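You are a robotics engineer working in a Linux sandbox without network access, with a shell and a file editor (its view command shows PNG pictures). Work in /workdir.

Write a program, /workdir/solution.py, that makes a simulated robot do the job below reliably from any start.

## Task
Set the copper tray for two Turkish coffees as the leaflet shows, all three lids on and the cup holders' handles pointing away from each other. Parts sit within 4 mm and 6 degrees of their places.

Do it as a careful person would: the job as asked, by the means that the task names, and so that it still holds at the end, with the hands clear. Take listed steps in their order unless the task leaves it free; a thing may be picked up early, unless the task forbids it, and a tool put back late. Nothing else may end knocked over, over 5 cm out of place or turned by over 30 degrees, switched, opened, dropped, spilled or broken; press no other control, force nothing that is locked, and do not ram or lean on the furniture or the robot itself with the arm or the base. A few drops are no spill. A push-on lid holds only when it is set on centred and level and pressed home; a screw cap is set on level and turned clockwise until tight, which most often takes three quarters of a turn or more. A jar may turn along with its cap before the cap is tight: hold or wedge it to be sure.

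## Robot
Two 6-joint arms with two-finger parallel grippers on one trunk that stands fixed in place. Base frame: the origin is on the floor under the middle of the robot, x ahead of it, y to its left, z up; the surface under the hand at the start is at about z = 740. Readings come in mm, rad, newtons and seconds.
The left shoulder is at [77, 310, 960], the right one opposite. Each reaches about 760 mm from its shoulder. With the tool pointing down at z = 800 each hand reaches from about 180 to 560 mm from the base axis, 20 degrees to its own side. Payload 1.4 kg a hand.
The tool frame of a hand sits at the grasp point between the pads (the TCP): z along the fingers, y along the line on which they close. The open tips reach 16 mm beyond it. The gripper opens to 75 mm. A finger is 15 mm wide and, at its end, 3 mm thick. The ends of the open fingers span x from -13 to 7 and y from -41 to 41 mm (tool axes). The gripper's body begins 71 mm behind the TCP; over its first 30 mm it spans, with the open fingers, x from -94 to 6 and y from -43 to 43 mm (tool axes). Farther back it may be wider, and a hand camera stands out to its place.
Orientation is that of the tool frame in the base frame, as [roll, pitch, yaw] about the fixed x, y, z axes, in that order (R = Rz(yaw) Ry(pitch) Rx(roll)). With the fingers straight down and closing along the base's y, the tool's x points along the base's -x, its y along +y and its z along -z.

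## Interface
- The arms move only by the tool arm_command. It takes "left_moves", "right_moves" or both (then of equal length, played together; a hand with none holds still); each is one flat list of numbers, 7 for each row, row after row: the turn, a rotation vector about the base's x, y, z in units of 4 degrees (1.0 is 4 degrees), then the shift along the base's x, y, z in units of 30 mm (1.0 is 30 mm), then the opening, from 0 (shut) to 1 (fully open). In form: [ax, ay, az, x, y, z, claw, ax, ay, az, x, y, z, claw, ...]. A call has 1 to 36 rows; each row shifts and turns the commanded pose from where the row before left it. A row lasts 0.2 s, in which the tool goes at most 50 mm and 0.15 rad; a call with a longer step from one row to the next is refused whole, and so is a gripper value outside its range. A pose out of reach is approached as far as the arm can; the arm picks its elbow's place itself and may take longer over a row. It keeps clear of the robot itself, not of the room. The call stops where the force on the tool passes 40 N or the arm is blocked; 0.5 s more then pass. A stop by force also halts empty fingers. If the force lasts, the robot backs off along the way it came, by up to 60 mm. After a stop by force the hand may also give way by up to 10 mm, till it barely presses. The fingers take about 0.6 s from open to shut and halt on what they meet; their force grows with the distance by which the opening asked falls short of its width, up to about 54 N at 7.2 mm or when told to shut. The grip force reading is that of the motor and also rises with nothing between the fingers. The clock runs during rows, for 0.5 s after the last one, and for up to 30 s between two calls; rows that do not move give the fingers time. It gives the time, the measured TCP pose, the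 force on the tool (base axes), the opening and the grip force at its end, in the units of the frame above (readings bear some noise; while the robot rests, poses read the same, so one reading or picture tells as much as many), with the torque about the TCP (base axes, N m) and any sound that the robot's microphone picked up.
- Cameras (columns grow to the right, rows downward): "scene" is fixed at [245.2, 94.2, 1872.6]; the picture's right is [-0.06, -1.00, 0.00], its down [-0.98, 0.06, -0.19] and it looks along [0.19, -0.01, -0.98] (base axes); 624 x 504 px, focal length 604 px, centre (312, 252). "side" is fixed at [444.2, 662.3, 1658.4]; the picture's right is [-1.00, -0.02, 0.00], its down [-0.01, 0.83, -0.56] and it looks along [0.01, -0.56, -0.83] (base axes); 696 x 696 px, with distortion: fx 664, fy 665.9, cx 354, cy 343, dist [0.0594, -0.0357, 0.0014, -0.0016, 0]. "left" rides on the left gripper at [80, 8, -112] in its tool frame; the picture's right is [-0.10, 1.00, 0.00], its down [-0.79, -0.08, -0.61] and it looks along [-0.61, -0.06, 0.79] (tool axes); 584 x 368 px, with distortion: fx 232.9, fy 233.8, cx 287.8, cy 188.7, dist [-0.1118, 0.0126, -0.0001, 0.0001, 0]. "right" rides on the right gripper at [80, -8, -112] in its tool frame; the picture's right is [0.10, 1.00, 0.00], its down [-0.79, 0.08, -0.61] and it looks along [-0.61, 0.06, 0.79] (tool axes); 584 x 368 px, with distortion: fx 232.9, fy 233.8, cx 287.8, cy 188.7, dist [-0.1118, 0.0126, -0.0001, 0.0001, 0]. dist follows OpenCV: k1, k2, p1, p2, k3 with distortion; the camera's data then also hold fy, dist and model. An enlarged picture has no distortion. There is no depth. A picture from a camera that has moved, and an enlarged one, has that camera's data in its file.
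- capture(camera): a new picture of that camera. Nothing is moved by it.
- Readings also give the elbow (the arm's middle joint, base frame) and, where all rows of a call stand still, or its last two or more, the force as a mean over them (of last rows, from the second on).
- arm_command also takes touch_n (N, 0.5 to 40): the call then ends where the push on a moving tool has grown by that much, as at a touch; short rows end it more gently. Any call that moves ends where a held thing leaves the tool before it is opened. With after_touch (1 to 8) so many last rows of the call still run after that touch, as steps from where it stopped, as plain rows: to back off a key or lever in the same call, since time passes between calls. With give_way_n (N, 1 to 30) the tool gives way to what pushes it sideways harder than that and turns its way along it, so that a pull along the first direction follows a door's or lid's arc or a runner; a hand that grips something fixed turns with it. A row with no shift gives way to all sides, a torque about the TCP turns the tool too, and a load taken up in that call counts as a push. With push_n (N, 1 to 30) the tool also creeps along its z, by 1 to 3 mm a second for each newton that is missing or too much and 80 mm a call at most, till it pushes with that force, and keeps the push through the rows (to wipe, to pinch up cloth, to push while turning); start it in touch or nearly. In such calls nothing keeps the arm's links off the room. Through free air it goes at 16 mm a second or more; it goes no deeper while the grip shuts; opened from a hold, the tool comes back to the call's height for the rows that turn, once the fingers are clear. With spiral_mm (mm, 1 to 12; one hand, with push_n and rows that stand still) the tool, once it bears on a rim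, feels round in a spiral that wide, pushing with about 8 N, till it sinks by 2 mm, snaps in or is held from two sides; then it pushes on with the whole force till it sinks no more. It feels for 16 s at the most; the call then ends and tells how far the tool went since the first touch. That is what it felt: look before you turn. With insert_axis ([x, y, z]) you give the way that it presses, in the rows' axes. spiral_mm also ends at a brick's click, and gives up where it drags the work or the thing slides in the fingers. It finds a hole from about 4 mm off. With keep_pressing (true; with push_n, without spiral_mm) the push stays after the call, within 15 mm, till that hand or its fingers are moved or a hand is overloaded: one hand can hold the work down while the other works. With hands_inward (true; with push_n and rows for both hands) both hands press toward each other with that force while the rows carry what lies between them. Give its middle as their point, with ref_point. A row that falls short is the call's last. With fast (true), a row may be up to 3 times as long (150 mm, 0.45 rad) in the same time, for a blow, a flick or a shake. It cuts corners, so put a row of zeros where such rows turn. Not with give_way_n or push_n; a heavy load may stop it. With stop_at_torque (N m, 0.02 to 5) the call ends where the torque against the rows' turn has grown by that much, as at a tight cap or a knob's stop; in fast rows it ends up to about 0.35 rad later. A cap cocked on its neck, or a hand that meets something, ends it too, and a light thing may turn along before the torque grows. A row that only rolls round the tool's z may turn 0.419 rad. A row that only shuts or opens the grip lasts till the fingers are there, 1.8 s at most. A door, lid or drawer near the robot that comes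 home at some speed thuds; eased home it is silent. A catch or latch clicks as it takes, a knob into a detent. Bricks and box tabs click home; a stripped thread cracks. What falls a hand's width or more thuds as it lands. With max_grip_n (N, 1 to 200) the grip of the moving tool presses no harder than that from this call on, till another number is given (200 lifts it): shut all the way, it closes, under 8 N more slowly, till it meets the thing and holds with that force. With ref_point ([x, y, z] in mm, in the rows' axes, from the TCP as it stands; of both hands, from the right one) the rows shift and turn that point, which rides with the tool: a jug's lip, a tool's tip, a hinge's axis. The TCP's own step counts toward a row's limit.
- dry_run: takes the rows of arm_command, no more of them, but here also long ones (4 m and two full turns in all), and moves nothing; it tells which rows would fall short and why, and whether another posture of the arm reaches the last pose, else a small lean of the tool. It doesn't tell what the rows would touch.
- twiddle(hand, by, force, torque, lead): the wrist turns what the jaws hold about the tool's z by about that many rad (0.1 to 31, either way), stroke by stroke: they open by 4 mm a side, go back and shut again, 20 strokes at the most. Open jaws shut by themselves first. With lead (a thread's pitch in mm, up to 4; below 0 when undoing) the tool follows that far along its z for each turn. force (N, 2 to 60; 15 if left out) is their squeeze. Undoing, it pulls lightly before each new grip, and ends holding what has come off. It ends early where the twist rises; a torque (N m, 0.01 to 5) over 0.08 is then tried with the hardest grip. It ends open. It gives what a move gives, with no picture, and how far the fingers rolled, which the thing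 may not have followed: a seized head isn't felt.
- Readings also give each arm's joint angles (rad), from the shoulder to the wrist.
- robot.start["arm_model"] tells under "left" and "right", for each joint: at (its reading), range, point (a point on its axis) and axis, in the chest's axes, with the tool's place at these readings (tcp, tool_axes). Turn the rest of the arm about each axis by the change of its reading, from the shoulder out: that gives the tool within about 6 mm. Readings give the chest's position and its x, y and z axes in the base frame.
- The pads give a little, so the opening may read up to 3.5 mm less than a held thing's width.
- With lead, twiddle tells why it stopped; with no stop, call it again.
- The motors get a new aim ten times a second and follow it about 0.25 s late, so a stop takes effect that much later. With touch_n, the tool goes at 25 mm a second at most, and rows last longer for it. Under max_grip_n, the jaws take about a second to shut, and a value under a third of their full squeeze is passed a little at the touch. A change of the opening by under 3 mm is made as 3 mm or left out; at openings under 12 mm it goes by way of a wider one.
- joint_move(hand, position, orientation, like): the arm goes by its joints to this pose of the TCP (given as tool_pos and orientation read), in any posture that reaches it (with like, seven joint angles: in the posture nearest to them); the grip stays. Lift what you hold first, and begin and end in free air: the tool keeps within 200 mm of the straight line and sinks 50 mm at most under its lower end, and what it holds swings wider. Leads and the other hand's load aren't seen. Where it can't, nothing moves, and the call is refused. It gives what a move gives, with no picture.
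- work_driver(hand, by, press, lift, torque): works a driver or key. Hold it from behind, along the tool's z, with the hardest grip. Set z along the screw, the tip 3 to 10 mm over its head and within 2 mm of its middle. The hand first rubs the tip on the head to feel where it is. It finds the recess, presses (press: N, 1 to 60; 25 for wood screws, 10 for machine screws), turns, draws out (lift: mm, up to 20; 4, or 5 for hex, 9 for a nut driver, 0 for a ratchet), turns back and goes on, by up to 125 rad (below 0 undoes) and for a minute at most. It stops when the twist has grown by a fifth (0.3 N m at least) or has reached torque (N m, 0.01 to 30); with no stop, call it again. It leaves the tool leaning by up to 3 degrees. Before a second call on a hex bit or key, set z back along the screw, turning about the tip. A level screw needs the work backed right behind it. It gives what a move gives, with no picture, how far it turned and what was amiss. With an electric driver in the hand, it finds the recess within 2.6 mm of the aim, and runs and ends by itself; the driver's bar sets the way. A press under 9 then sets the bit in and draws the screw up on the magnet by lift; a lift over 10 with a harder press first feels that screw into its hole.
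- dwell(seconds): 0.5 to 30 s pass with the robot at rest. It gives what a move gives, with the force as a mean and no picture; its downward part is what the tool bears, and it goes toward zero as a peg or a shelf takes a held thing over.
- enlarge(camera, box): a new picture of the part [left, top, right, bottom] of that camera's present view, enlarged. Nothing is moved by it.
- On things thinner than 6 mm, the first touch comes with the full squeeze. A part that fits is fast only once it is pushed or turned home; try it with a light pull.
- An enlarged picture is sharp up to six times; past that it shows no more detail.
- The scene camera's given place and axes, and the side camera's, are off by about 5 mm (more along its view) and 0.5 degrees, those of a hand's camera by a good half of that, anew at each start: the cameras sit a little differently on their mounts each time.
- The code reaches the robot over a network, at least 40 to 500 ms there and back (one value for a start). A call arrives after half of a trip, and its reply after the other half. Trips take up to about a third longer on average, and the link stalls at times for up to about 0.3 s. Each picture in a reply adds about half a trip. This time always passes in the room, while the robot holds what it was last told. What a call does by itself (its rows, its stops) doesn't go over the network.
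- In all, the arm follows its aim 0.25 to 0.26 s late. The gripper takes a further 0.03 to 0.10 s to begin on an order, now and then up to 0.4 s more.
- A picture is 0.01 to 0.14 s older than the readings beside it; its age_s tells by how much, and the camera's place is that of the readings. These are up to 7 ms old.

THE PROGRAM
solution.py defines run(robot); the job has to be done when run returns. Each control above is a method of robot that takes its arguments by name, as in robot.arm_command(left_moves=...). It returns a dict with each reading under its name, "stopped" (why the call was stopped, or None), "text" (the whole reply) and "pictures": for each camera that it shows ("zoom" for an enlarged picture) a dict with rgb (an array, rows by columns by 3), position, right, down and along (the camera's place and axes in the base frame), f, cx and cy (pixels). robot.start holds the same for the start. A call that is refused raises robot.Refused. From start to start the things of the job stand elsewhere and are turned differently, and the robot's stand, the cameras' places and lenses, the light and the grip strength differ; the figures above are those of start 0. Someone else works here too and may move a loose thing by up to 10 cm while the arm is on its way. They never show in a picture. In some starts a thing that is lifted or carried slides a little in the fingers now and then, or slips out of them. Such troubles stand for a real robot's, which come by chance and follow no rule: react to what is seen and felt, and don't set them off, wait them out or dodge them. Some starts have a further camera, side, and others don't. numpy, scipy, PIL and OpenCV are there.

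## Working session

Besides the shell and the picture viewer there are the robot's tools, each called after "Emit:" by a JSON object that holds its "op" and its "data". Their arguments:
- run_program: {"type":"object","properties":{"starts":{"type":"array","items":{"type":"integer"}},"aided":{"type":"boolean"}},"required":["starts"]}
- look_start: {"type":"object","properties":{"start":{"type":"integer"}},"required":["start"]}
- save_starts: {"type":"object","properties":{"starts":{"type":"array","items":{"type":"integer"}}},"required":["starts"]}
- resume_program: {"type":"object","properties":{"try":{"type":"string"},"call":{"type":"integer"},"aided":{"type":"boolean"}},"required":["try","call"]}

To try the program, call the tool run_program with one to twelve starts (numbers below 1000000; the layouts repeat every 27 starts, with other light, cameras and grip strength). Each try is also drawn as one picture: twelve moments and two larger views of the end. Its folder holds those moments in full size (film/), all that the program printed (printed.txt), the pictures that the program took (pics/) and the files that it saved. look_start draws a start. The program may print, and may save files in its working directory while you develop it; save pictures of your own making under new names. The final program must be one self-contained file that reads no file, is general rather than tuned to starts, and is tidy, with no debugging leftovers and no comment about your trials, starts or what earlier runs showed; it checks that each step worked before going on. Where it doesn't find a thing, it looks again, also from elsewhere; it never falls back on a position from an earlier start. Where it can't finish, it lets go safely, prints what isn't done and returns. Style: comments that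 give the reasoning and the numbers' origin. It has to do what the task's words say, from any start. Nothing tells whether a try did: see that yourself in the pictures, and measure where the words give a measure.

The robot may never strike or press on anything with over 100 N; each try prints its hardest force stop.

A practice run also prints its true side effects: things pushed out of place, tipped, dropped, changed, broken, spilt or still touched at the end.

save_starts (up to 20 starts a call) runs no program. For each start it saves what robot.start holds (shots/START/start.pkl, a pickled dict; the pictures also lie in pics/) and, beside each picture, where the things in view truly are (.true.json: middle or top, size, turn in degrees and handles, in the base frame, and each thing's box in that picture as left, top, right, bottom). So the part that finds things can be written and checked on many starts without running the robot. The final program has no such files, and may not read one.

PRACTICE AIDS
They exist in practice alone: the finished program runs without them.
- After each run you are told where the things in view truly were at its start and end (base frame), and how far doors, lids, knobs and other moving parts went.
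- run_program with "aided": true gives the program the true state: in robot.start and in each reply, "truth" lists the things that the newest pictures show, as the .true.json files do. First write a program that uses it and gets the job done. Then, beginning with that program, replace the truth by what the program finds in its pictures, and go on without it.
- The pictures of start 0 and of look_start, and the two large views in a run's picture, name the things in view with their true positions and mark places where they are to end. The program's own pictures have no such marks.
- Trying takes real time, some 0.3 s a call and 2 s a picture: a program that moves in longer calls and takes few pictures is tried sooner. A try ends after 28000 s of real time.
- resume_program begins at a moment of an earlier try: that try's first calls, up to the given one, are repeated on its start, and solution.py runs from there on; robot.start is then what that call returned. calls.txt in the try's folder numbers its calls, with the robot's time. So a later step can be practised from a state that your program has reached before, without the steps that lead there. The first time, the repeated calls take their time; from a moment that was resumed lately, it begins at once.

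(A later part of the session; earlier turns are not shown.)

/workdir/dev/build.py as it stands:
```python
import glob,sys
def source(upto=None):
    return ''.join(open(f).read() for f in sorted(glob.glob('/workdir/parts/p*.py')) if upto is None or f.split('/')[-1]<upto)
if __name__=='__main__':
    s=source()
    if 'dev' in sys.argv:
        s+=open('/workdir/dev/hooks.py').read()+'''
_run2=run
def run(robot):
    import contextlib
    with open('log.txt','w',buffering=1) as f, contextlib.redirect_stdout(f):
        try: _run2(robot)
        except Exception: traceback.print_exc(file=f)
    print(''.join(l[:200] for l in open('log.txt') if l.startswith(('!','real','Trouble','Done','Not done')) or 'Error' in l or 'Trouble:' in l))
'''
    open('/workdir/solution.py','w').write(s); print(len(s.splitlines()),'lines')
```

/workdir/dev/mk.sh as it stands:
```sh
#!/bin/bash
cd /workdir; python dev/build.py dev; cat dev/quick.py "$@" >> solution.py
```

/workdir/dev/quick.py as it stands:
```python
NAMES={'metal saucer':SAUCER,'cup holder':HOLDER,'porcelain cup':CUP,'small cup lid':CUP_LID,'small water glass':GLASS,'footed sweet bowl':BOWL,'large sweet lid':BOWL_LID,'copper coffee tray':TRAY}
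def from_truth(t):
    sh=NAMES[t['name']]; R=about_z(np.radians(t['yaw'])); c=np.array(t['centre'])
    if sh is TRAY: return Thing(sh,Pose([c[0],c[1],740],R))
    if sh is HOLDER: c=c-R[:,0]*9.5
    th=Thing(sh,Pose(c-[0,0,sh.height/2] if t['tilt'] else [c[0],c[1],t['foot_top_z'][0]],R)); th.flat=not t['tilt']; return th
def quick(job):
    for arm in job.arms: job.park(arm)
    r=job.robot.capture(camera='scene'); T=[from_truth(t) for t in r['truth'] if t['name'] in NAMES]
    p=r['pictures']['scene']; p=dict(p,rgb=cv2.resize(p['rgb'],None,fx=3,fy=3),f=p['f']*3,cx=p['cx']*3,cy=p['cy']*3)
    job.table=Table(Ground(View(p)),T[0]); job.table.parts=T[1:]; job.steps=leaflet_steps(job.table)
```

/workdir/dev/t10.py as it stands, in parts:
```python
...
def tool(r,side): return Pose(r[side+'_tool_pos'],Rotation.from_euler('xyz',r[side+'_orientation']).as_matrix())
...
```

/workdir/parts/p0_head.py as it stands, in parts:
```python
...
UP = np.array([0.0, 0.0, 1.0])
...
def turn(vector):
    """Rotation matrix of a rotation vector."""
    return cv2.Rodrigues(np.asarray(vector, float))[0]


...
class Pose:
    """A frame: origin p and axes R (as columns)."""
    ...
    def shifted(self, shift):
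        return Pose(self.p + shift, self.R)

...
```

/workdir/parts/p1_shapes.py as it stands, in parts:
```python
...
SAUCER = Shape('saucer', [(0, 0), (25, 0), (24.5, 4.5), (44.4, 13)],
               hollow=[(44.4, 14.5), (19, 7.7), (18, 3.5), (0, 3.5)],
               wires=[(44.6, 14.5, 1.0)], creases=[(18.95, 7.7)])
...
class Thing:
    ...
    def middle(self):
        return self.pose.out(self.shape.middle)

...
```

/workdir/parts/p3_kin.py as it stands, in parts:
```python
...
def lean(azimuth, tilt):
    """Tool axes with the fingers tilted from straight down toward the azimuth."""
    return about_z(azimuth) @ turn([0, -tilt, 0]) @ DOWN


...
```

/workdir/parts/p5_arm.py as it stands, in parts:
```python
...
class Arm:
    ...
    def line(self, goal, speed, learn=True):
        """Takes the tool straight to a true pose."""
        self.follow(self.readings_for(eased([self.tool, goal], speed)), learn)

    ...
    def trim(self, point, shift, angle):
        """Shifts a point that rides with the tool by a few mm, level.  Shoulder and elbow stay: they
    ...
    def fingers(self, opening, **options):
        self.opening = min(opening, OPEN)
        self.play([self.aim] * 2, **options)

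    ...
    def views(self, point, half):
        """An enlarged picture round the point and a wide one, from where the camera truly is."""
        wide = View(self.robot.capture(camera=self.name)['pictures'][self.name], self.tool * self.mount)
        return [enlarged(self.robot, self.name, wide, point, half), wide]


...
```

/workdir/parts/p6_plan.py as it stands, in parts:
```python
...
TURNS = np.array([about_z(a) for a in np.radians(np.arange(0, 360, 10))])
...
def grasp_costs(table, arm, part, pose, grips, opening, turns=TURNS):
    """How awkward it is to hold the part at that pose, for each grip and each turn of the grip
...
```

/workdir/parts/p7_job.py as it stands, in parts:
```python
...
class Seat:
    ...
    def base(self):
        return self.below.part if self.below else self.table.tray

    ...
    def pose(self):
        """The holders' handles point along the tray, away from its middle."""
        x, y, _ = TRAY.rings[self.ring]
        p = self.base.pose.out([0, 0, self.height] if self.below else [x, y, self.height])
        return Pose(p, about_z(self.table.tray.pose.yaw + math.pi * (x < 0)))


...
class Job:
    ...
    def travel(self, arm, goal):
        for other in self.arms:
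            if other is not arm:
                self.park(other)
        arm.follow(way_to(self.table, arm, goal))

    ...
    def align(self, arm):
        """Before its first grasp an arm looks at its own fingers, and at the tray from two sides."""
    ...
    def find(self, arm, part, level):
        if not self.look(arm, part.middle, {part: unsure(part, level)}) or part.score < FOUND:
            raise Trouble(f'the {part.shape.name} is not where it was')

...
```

View /workdir/start0/pics/000_scene.png

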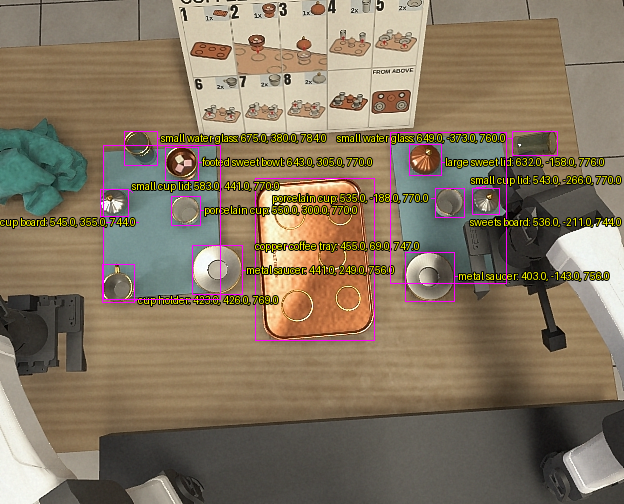

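```bash
cd /workdir && ls pics runs shots | head -120; cat runs/020_start2/log.txt | grep -v '^   L' | head -60; python - <<'E'
import json,glob
f=sorted(glob.glob('shots/2/pics/*scene*true.json'))[0]
for t in json.load(open(f)) if isinstance(json.load(open(f)),list) else json.load(open(f)).get('things',[]): print(t)
E
```

```text
pics:
a.png
b.png
c.png
m0.png
m1.png
m2.png

runs:
003_start9
004_start2
005_start2
006_start0
006_start1
006_start3
006_start9
007_start10
007_start16
007_start22
007_start29
007_start34
007_start45
008_start2
008_start29
009_start2
010_start2
011_start2
011_start29
012_start2
013_start2
014_start2
015_start2
016_start2
017_start2
018_start2
019_start2
020_start2

shots:
0
1
10
11
12
13
14
15
16
17
18
19
2
20
21
22
23
24
25
26
27
28
29
3
30
31
32
33
34
35
36
37
38
39
4
5
6
7
8
9
   mount True [2.6 0.4 3.5]
psi 10 20 4 cost 2.345283879989492 at [-0.5 -0.6  1.8]
   fingers 0 gap 28.6
at [-0.4 -0.2  1.4]
   4 7.0 gap 27.0 [411.0, -197.0, 758.0] 5 [746.0, 769.0]
the right arm was stopped: stopped in row 2 (right hand): the held thing left the tool; the commanded pose is now the measured one [-0.2  0.8  6.8] 15.9
   fingers 38 gap 38.0
psi 10 7 4 cost 2.345283879989492 at [-1.1 -0.4  1.6]
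   fingers 0 gap 29.1
at [-0.8 -0.2  1.4]
   4 3.2 gap 28.9 [414.0, -216.0, 756.0] 1 [748.0, 765.0]
the right arm was stopped: stopped in row 3 (right hand): the held thing left the tool; the commanded pose is now the measured one [ 2.   0.5 11. ] 1.0
   fingers 38 gap 38.0
psi -10 15 4 cost 1.3500636610362302 at [-0.1 -0.5 -0.1]
   fingers 0 gap 26.5
at [-0.6 -1.9  0.2]
   4 6.9 gap 22.6 [414.0, -214.0, 759.0] 7 [744.0, 773.0]
   8 10.5 gap 21.1 [414.0, -213.0, 761.0] 13 [741.0, 780.0]
   14 17.1 gap 18.2 [414.0, -212.0, 764.0] 21 [737.0, 791.0]
   25 33.5 gap 9.9 [418.0, -212.0, 773.0] 42 [730.0, 816.0]
{'name': 'metal saucer', 'centre': [418.0, -212.0, 774.0], 'size': [90.0, 90.0, 16.0], 'yaw': 12.0, 'tilt': 43, 'foot_top_z': [730.0, 817.0]}
Traceback (most recent call last):
  File "solution.py", line 1661, in run
    try: _run(_Robot(robot))
         ~~~~^^^^^^^^^^^^^^^
  File "solution.py", line 1710, in _run
    arm.fingers(op); arm.line(over(30),10); part.pose=from_truth(truth()).pose
    ~~~~~~~~~~~^^^^
  File "solution.py", line 1640, in g
    r=f(self,*a,**k)
  File "solution.py", line 1090, in fingers
    self.play([self.aim] * 2, **options)
    ~~~~~~~~~^^^^^^^^^^^^^^^^^^^^^^^^^^^
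  File "solution.py", line 1052, in play
    raise Trouble(f"the {self.name} arm was stopped: {reply['stopped']}")
<run_path>.Trouble: the right arm was stopped: stopped in row 1 (right hand): the force on the tool passed its limit at 40 N (the readings are from after the stop); the commanded pose is now the measured one
real time 146.80138516426086
{'name': 'copper coffee tray', 'centre': [465.0, 99.0, 747.0], 'size': [300.0, 205.0, 14.0], 'yaw': -173.0, 'tilt': 0, 'foot_top_z': [740.0, 754.0], 'box': [235, 146, 361, 284]}
{'name': 'metal saucer', 'centre': [457.0, 310.0, 756.0], 'size': [90.0, 90.0, 16.0], 'yaw': -90.0, 'tilt': 0, 'foot_top_z': [748.0, 763.0], 'box': [201, 150, 241, 186]}
{'name': 'cup holder', 'centre': [457.0, 433.0, 769.0], 'size': [72.0, 53.0, 42.0], 'yaw': -37.0, 'tilt': 0, 'foot_top_z': [748.0, 790.0], 'box': [159, 128, 191, 154]}
{'name': 'porcelain cup', 'centre': [550.0, 300.0, 770.0], 'size': [51.0, 51.0, 45.0], 'yaw': -90.0, 'tilt': 0, 'foot_top_z': [748.0, 793.0], 'box': [234, 123, 256, 148]}
{'name': 'small cup lid', 'centre': [570.0, 451.0, 770.0], 'size': [51.0, 51.0, 45.0], 'yaw': 7.0, 'tilt': 0, 'foot_top_z': [748.0, 793.0], 'box': [189, 95, 211, 115]}
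{'name': 'small water glass', 'centre': [675.0, 408.0, 784.0], 'size': [46.0, 46.0, 72.0], 'yaw': 74.0, 'tilt': 0, 'foot_top_z': [748.0, 820.0], 'box': [225, 57, 247, 90]}
{'name': 'metal saucer', 'centre': [410.0, -197.0, 756.0], 'size': [90.0, 90.0, 16.0], 'yaw': 17.0, 'tilt': 0, 'foot_top_z': [748.0, 763.0], 'box': [380, 277, 423, 318]}
{'name': 'cup holder', 'centre': [420.0, -303.0, 769.0], 'size': [72.0, 53.0, 42.0], 'yaw': -88.0, 'tilt': 0, 'foot_top_z': [748.0, 790.0], 'box': [433, 302, 465, 328]}
{'name': 'porcelain cup', 'centre': [520.0, -190.0, 770.0], 'size': [51.0, 51.0, 45.0], 'yaw': -84.0, 'tilt': 0, 'foot_top_z': [748.0, 793.0], 'box': [413, 239, 438, 263]}
{'name': 'small cup lid', 'centre': [543.0, -325.0, 770.0], 'size': [51.0, 51.0, 45.0], 'yaw': 131.0, 'tilt': 0, 'foot_top_z': [748.0, 793.0], 'box': [469, 266, 493, 289]}
{'name': 'small water glass', 'centre': [624.0, -290.0, 784.0], 'size': [46.0, 46.0, 72.0], 'yaw': -84.0, 'tilt': 0, 'foot_top_z': [748.0, 820.0], 'box': [473, 220, 504, 248]}
{'name': 'footed sweet bowl', 'centre': [625.0, 331.0, 770.0], 'size': [59.0, 59.0, 44.0], 'yaw': -165.0, 'tilt': 0, 'foot_top_z': [748.0, 792.0], 'box': [239, 92, 264, 121]}
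{'name': 'large sweet lid', 'centre': [597.0, -204.0, 776.0], 'size': [61.0, 61.0, 56.0], 'yaw': 17.0, 'tilt': 0, 'foot_top_z': [748.0, 804.0], 'box': [430, 217, 458, 243]}
{'name': 'cup board', 'centre': [545.0, 355.0, 744.0], 'size': [220.0, 290.0, 8.0], 'yaw': -90.0, 'tilt': 0, 'foot_top_z': [740.0, 748.0], 'box': [155, 69, 297, 204]}
```

```bash
cd /workdir && for r in 016 017 018 019; do echo == $r; grep -v '^   L' runs/${r}_start2/log.txt | cut -c1-220 | head -60; done; tail -40 runs/019_start2/calls.txt | cut -c1-260
```

```text
== 016
SURVEY c23 t44 tray [467.9 103.9 740. ] -173 saucer[413, -191, 755] 0.91/0.92 T1; cup[523, -185, 771] 0.91/0.91; saucer[461, 317, 756] 0.69/0.64; cup[554, 307, 771] 0.80/0.73; bowl lid[601, -199, 776] 0.81/0.63; cup lid[
CHOOSE c23 t44 bowl [629.7 338.  770.4] left cost 1.0 lean 30 bowl None
   mount True [ 5.7  1.6 -5.5]
CHOOSE c30 t53 bowl [629.7 338.  770.4] left cost 1.0 lean 30 bowl None
   fingers 0 gap 56.7
   fingers 70.5 gap 70.7
placed bowl [ 1.9 -0.8  0.3] 1.07991940897409 0.7638498156851007 0.0311102413645703
CHOOSE c98 t128 bowl lid [ 600.8 -199.2  776. ] right cost 1.0 lean 30 bowl None
   mount True [2.6 0.4 3.6]
CHOOSE c106 t140 bowl lid [ 600.8 -199.2  776. ] right cost 1.0 lean 30 bowl None
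   fingers 0 gap 10.9
   fingers 25.799999999999997 gap 26.0
placed bowl lid [1.5 0.6 0.6] 2.5763192077453523 0.8422902356095311 120.026030465447
CHOOSE c146 t186 glass [ 627.  -285.2  784.5] right cost 1.0 lean 30 glass+ None
   fingers 0 gap 43.4
   fingers 57.6 gap 57.5
placed glass [-1.1 -0.2  0.5] 0.30822404085624866 0.6916583429930842 160.25310514636973
CHOOSE c186 t234 glass [682.  417.2 781.1] left cost 2.2 lean 45 glass- None
   fingers 0 gap 43.2
   fingers 57.6 gap 58.0
placed glass [ 2.7 -0.8 -0.4] 0.40440810039573766 0.7921675812168621 -20.128021861517617
CHOOSE c230 t284 saucer [461.  316.9 755.8] left cost 8.2 lean 0 saucer- None
   fingers 0 gap 27.8
Traceback (most recent call last):
  File "solution.py", line 1661, in run
    try: _run(_Robot(robot))
         ~~~~^^^^^^^^^^^^^^^
  File "solution.py", line 1612, in run
    Job(robot).work()
    ~~~~~~~~~~~~~~~^^
  File "solution.py", line 1600, in work
    self.take(move)
    ~~~~~~~~~^^^^^^
  File "solution.py", line 1530, in take
    arm.line(arm.tool.shifted(25 * UP), 8)
    ~~~~~~~~^^^^^^^^^^^^^^^^^^^^^^^^^^^^^^
  File "solution.py", line 1640, in g
    r=f(self,*a,**k)
  File "solution.py", line 1067, in line
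    self.follow(self.readings_for(eased([self.tool, goal], speed)), learn)
    ~~~~~~~~~~~^^^^^^^^^^^^^^^^^^^^^^^^^^^^^^^^^^^^^^^^^^^^^^^^^^^^^^^^^^^
  File "solution.py", line 1061, in follow
    self.play(aims + aims[-1:])
    ~~~~~~~~~^^^^^^^^^^^^^^^^^^
  File "solution.py", line 1052, in play
    raise Trouble(f"the {self.name} arm was stopped: {reply['stopped']}")
<run_path>.Trouble: the left arm was stopped: stopped in row 5 (left hand): the held thing left the tool; the commanded pose is now the measured one
real time 297.95303654670715
== 017
   mount True [2.6 0.5 3.6]
psi 0 20 3 cost 4.261479591836734 at [-0.1  1.2  0.2]
   fingers 0 gap 27.3
at [-0.  -0.2  1.3]
the right arm was stopped: stopped in row 5 (right hand): the held thing left the tool; the commanded pose is now the measured one [ 2.9  0.8 19.3] 10.7
   fingers 41 gap 41.3
psi 0 50 6 cost 4.261611419419568 at [-1.1  0.   1. ]
   fingers 0 gap 26.8
at [-1.4  1.1  1.9]
the right arm was stopped: stopped in row 3 (right hand): the held thing left the tool; the commanded pose is now the measured one [-0.5  0.9 13.3] 0.0
   fingers 41 gap 41.3
Traceback (most recent call last):
  File "solution.py", line 1661, in run
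    try: _run(_Robot(robot))
         ~~~~^^^^^^^^^^^^^^^
  File "solution.py", line 1692, in _run
    arm.opening=41; job.travel(arm,over(40)); part.flat=True; job.find(arm,part,4); arm.line(over(7),10); job.find(arm,part,2)
                                                              ~~~~~~~~^^^^^^^^^^^^
  File "solution.py", line 1500, in find
    if not self.look(arm, part.middle, {part: unsure(part, level)}) or part.score < FOUND:
           ~~~~~~~~~^^^^^^^^^^^^^^^^^^^^^^^^^^^^^^^^^^^^^^^^^^^^^^^
  File "solution.py", line 1640, in g
    r=f(self,*a,**k)
  File "solution.py", line 1452, in look
    raise Trouble(f'a {thing.shape.name} is no longer where it was')
<run_path>.Trouble: a saucer is no longer where it was
real time 53.5969500541687
== 018
   mount True [2.6 0.4 3.6]
Traceback (most recent call last):
  File "solution.py", line 1661, in run
    try: _run(_Robot(robot))
         ~~~~^^^^^^^^^^^^^^^
  File "solution.py", line 1697, in _run
    arm.opening=op; job.travel(arm,over(40)); part.flat=True; job.find(arm,part,4); arm.line(over(9),10); job.find(arm,part,2)
                                                              ~~~~~~~~^^^^^^^^^^^^
  File "solution.py", line 1500, in find
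    if not self.look(arm, part.middle, {part: unsure(part, level)}) or part.score < FOUND:
           ~~~~~~~~~^^^^^^^^^^^^^^^^^^^^^^^^^^^^^^^^^^^^^^^^^^^^^^^
  File "solution.py", line 1640, in g
    r=f(self,*a,**k)
  File "solution.py", line 1452, in look
    raise Trouble(f'a {thing.shape.name} is no longer where it was')
<run_path>.Trouble: a saucer is no longer where it was
real time 19.700168132781982
== 019
   mount True [2.6 0.5 3.6]
psi in 10 3 cost 4.261479591836734 at [-1.2 -0.4  1.5]
   fingers 33.333333333333336 gap 28.6
force 0.0
at [-0.8 -1.   2.3]
lifted gap 33.3 {'name': 'metal saucer', 'centre': [410.0, -197.0, 756.0], 'size': [90.0, 90.0, 16.0], 'yaw': 17.0, 'tilt': 0, 'foot_top_z': [748.0, 763.0]}
{'name': 'metal saucer', 'centre': [410.0, -197.0, 756.0], 'size': [90.0, 90.0, 16.0], 'yaw': 17.0, 'tilt': 0, 'foot_top_z': [748.0, 763.0]}
   fingers 18 gap 18.7
psi in 25 3 cost 4.261479591836734 at [0.7 0.  1.3]
   fingers 35.333333333333336 gap 29.9
force 0.0
at [ 0.1 -0.1  3.1]
lifted gap 29.9 {'name': 'metal saucer', 'centre': [414.0, -202.0, 775.0], 'size': [90.0, 90.0, 16.0], 'yaw': 16.0, 'tilt': 0, 'foot_top_z': [767.0, 783.0]}
{'name': 'metal saucer', 'centre': [415.0, -202.0, 776.0], 'size': [90.0, 90.0, 16.0], 'yaw': 16.0, 'tilt': 0, 'foot_top_z': [768.0, 784.0]}
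   fingers 18 gap 17.7
Traceback (most recent call last):
  File "solution.py", line 1661, in run
    try: _run(_Robot(robot))
         ~~~~^^^^^^^^^^^^^^^
  File "solution.py", line 1697, in _run
    arm.opening=op; job.travel(arm,over(40)); part.pose=from_truth(truth()).pose; job.travel(arm,over(40)); part.flat=True; job.find(arm,part,4); arm.line(over(9),10); job.find(arm,part,2)
                                                                                                                            ~~~~~~~~^^^^^^^^^^^^
  File "solution.py", line 1500, in find
    if not self.look(arm, part.middle, {part: unsure(part, level)}) or part.score < FOUND:
           ~~~~~~~~~^^^^^^^^^^^^^^^^^^^^^^^^^^^^^^^^^^^^^^^^^^^^^^^
  File "solution.py", line 1640, in g
    r=f(self,*a,**k)
  File "solution.py", line 1452, in look
    raise Trouble(f'a {thing.shape.name} is no longer where it was')
<run_path>.Trouble: a saucer is no longer where it was
real time 94.99060773849487
28 46.8 s enlarge
29 47.1 s capture
30 58.0 s dwell
31 58.3 s capture
32 61.0 s arm_command
33 63.0 s arm_command
34 65.0 s arm_command
35 65.2 s capture
36 67.2 s arm_command
37 67.5 s capture
38 69.2 s arm_command
39 69.4 s capture
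40 69.8 s enlarge
41 72.2 s arm_command
42 72.5 s capture
43 72.9 s enlarge
44 74.3 s arm_command
45 75.6 s arm_command
46 77.1 s arm_command
47 77.4 s capture
48 77.8 s enlarge
49 84.3 s arm_command
50 85.6 s dwell
51 85.9 s capture
52 86.3 s enlarge
53 88.7 s arm_command
54 89.0 s capture
55 89.4 s enlarge
56 89.9 s capture
57 100.8 s dwell
58 101.0 s capture
59 103.5 s arm_command
60 105.3 s arm_command
61 107.3 s arm_command
62 107.6 s capture
63 110.8 s arm_command
64 111.1 s capture
65 113.8 s arm_command
66 114.1 s capture
67 114.5 s enlarge
```

```bash
cd /workdir && cat > dev/exp2.py <<'E'
def _run(robot):
    job=Job(robot); quick(job); arm=job.arms[1]; job.align(arm)
    part=min((p for p in job.table.parts if p.shape is SAUCER),key=lambda p:p.middle[1]); ims=[]
    def truth():
        r=robot.capture(camera='right'); return min([t for t in r['truth'] if 'saucer' in t['name']],key=lambda t:t['centre'][1])
    def snap():
        v=arm.views(part.middle,50)[0]; ims.append(cv2.resize(v.rgb,(390,246)))
    for psi,force,depth in [(50,30,11),(38,30,10),(60,30,12)]:
        op=18; grips=[]
        for sg in (1,-1):
          for th in (-30,-15,0,15,30):
            R=turn([-sg*math.radians(psi),0,0])@lean(0,math.radians(th))
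            grips.append(Pose([0,45.6*sg,14.5]-R@[.5,sg*(op/2-3.5),14.2-depth],R))
        c=grasp_costs(job.table,arm,part,part.pose.shifted(4*UP),grips,op); g,t=np.unravel_index(c.argmin(),c.shape); grip=Pose(R=TURNS[t])*grips[g]
        print('psi',psi,'cost',c.min(),'grip',g,'turn',t,'n ok',np.isfinite(c).sum())
        if not np.isfinite(c.min()): continue
        def over(d,up=0): p=part.pose*grip; return p.shifted(-d*p.axis+up*UP)
        arm.opening=op; job.travel(arm,over(30,25)); part.pose=from_truth(truth()).pose; job.travel(arm,over(30,25)); part.flat=True; job.find(arm,part,4); arm.line(over(17),10); job.find(arm,part,2)
        for _ in range(3):
            m=over(17).p-arm.tool.p
            if np.linalg.norm(m[:2])>1: arm.trim(arm.tool.p,m,np.zeros(3))
        arm.line(over(0),4,learn=False); print('at',arm.tool.p-over(0).p,truth()); snap()
        arm.fingers(0,max_grip_n=force); base=over(0); p0=part.pose
        snap(); print('at',arm.tool.p-base.p,truth())
        try:
            for h in (10,20,35,60):
                arm.line(base.shifted(h*UP),5); t=truth(); print('  ',h,round((arm.tool.p-base.p)[2],1),'gap',arm.gap,t['centre'],t['tilt'],t['foot_top_z'])
            snap(); robot.dwell(seconds=10); print(truth())
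            for h in (30,15,8):
                arm.line(base.shifted(h*UP),5,learn=False); t=truth(); print('  ',h,round((arm.tool.p-base.p)[2],1),'gap',arm.gap,t['centre'],t['tilt'],t['foot_top_z'])
        except Trouble as e: print(e,arm.tool.p-base.p,arm.gap); snap()
        arm.fingers(op); print(truth()); arm.line(base,5,learn=False); print(truth()); arm.line(over(30),6); part.pose=from_truth(truth()).pose; print('moved',part.pose.p-p0.p)
        cv2.imwrite('a.png',np.vstack([np.hstack(ims[k:k+3]) for k in range(0,len(ims),3)])[...,::-1])
E
bash dev/mk.sh dev/exp2.py
```

```text
1671 lines
```

Emit:
{"op": "run_program", "data": {"starts": [2], "aided": true}}

```text
start 2: the program ran to its end; ended at 185 s after 139 calls; force stops 0; side effects: none; picture: runs/021_start2/film.png
truly, at the start (base frame, mm): copper coffee tray middle [465.0, 99.0, 747.0], turned -173.0 degrees; metal saucer middle [457.0, 310.0, 756.0], turned -90.0 degrees; cup holder middle [457.0, 433.0, 769.0], turned -37.0 degrees; porcelain cup middle [550.0, 300.0, 770.0], turned -90.0 degrees; small cup lid middle [570.0, 451.0, 770.0], turned 7.0 degrees; small water glass middle [675.0, 408.0, 784.0], turned 74.0 degrees; metal saucer middle [410.0, -197.0, 756.0], turned 17.0 degrees; cup holder middle [420.0, -303.0, 769.0], turned -88.0 degrees; porcelain cup middle [520.0, -190.0, 770.0], turned -84.0 degrees; small cup lid middle [543.0, -325.0, 770.0], turned 131.0 degrees; small water glass middle [624.0, -290.0, 784.0], turned -84.0 degrees; footed sweet bowl middle [625.0, 331.0, 770.0], turned -165.0 degrees; large sweet lid middle [597.0, -204.0, 776.0], turned 17.0 degrees; cup board middle [545.0, 355.0, 744.0], turned -90.0 degrees
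truly, at the end (base frame, mm): copper coffee tray middle [465.0, 99.0, 747.0], turned -173.0 degrees; metal saucer middle [457.0, 310.0, 756.0], turned -90.0 degrees; cup holder middle [457.0, 433.0, 769.0], turned -37.0 degrees; porcelain cup middle [550.0, 300.0, 770.0], turned -90.0 degrees; small cup lid middle [570.0, 451.0, 770.0], turned 7.0 degrees; small water glass middle [675.0, 408.0, 784.0], turned 74.0 degrees; metal saucer middle [414.0, -200.0, 756.0], turned 18.0 degrees; cup holder middle [420.0, -303.0, 769.0], turned -88.0 degrees; porcelain cup middle [520.0, -190.0, 770.0], turned -84.0 degrees; small cup lid middle [544.0, -325.0, 770.0], turned 131.0 degrees; small water glass middle [624.0, -290.0, 784.0], turned -84.0 degrees; footed sweet bowl middle [625.0, 331.0, 770.0], turned -165.0 degrees; large sweet lid middle [597.0, -204.0, 776.0], turned 17.0 degrees; sweets board middle [521.0, -245.0, 744.0], turned -84.0 degrees
real time 215.07246017456055
```

```bash
cd /workdir && grep -v '^   L' runs/021_start2/log.txt | sed "s/'name': 'metal saucer', //; s/'size': \[90.0, 90.0, 16.0\], //" | cut -c1-200; cp runs/021_start2/a.png pics/a.png
```

```text
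   mount True [2.6 0.5 3.6]
psi 50 cost 1.353855199052038 grip 2 turn 7 n ok 72
at [ 0.7  1.2 -0.5] {'centre': [410.0, -197.0, 756.0], 'yaw': 17.0, 'tilt': 0, 'foot_top_z': [748.0, 763.0]}
   fingers 0 gap 2.6
at [8.6 3.4 7.8] {'centre': [419.0, -196.0, 760.0], 'yaw': 15.0, 'tilt': 11, 'foot_top_z': [742.0, 779.0]}
   10 12.8 gap 2.6 [412.0, -198.0, 762.0] 15 [740.0, 784.0]
   20 17.7 gap 2.6 [406.0, -201.0, 765.0] 17 [742.0, 788.0]
   35 36.2 gap 2.6 [410.0, -197.0, 784.0] 17 [761.0, 807.0]
   60 58.8 gap 2.6 [408.0, -199.0, 806.0] 17 [783.0, 830.0]
{'centre': [409.0, -198.0, 807.0], 'yaw': 16.0, 'tilt': 17, 'foot_top_z': [784.0, 830.0]}
   30 24.6 gap 2.6 [404.0, -203.0, 772.0] 18 [749.0, 795.0]
   15 13.7 gap 2.6 [410.0, -200.0, 762.0] 16 [740.0, 785.0]
   8 11.3 gap 2.6 [413.0, -199.0, 761.0] 14 [740.0, 783.0]
   fingers 18 gap 17.7
{'centre': [411.0, -200.0, 758.0], 'yaw': 15.0, 'tilt': 6, 'foot_top_z': [744.0, 772.0]}
{'centre': [411.0, -200.0, 756.0], 'yaw': 16.0, 'tilt': 0, 'foot_top_z': [748.0, 763.0]}
moved [ 0.9 -3.9 -0. ]
psi 38 cost 0.7819867629724576 grip 2 turn 7 n ok 89
at [-0.2 -0.2 -1.3] {'centre': [411.0, -200.0, 756.0], 'yaw': 16.0, 'tilt': 0, 'foot_top_z': [748.0, 763.0]}
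   fingers 0 gap 3.6
at [14.9  2.2 12.7] {'centre': [425.0, -201.0, 762.0], 'yaw': 13.0, 'tilt': 15, 'foot_top_z': [739.0, 784.0]}
   10 21.0 gap 2.6 [418.0, -200.0, 764.0] 23 [736.0, 793.0]
   20 24.6 gap 2.6 [411.0, -200.0, 766.0] 26 [734.0, 797.0]
   35 30.1 gap 2.6 [399.0, -203.0, 768.0] 30 [734.0, 803.0]
   60 56.3 gap 2.6 [399.0, -205.0, 795.0] 30 [761.0, 828.0]
{'centre': [399.0, -205.0, 795.0], 'yaw': 15.0, 'tilt': 30, 'foot_top_z': [761.0, 829.0]}
   30 27.0 gap 2.6 [402.0, -207.0, 766.0] 29 [734.0, 799.0]
   15 21.3 gap 2.6 [412.0, -206.0, 765.0] 23 [736.0, 794.0]
   8 19.1 gap 2.6 [419.0, -205.0, 764.0] 21 [737.0, 791.0]
   fingers 18 gap 17.7
{'centre': [415.0, -203.0, 757.0], 'yaw': 9.0, 'tilt': 2, 'foot_top_z': [747.0, 766.0]}
{'centre': [415.0, -204.0, 756.0], 'yaw': 8.0, 'tilt': 1, 'foot_top_z': [747.0, 765.0]}
moved [ 0.5 -1.7 -0. ]
psi 60 cost 2.466119969348854 grip 2 turn 6 n ok 31
at [ 0.6  1.2 -0.5] {'centre': [411.0, -201.0, 756.0], 'yaw': 18.0, 'tilt': 0, 'foot_top_z': [748.0, 763.0]}
   fingers 0 gap 2.9
at [3.  2.1 1.2] {'centre': [415.0, -201.0, 758.0], 'yaw': 18.0, 'tilt': 5, 'foot_top_z': [746.0, 770.0]}
   10 9.3 gap 2.9 [410.0, -204.0, 765.0] 7 [751.0, 778.0]
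   20 19.5 gap 2.9 [410.0, -204.0, 775.0] 8 [761.0, 789.0]
   35 34.8 gap 2.9 [411.0, -203.0, 790.0] 8 [776.0, 804.0]
   60 58.9 gap 2.9 [409.0, -205.0, 814.0] 8 [800.0, 828.0]
{'centre': [410.0, -205.0, 815.0], 'yaw': 18.0, 'tilt': 8, 'foot_top_z': [800.0, 829.0]}
   30 29.9 gap 2.9 [415.0, -201.0, 786.0] 7 [772.0, 799.0]
   15 13.9 gap 2.9 [412.0, -202.0, 769.0] 8 [755.0, 784.0]
   8 7.0 gap 2.9 [414.0, -200.0, 762.0] 8 [748.0, 776.0]
   fingers 18 gap 17.9
{'centre': [414.0, -200.0, 758.0], 'yaw': 17.0, 'tilt': 4, 'foot_top_z': [745.0, 770.0]}
{'centre': [414.0, -200.0, 756.0], 'yaw': 18.0, 'tilt': 0, 'foot_top_z': [748.0, 763.0]}
moved [ 2.6  0.1 -0. ]
real time 215.07246017456055
```

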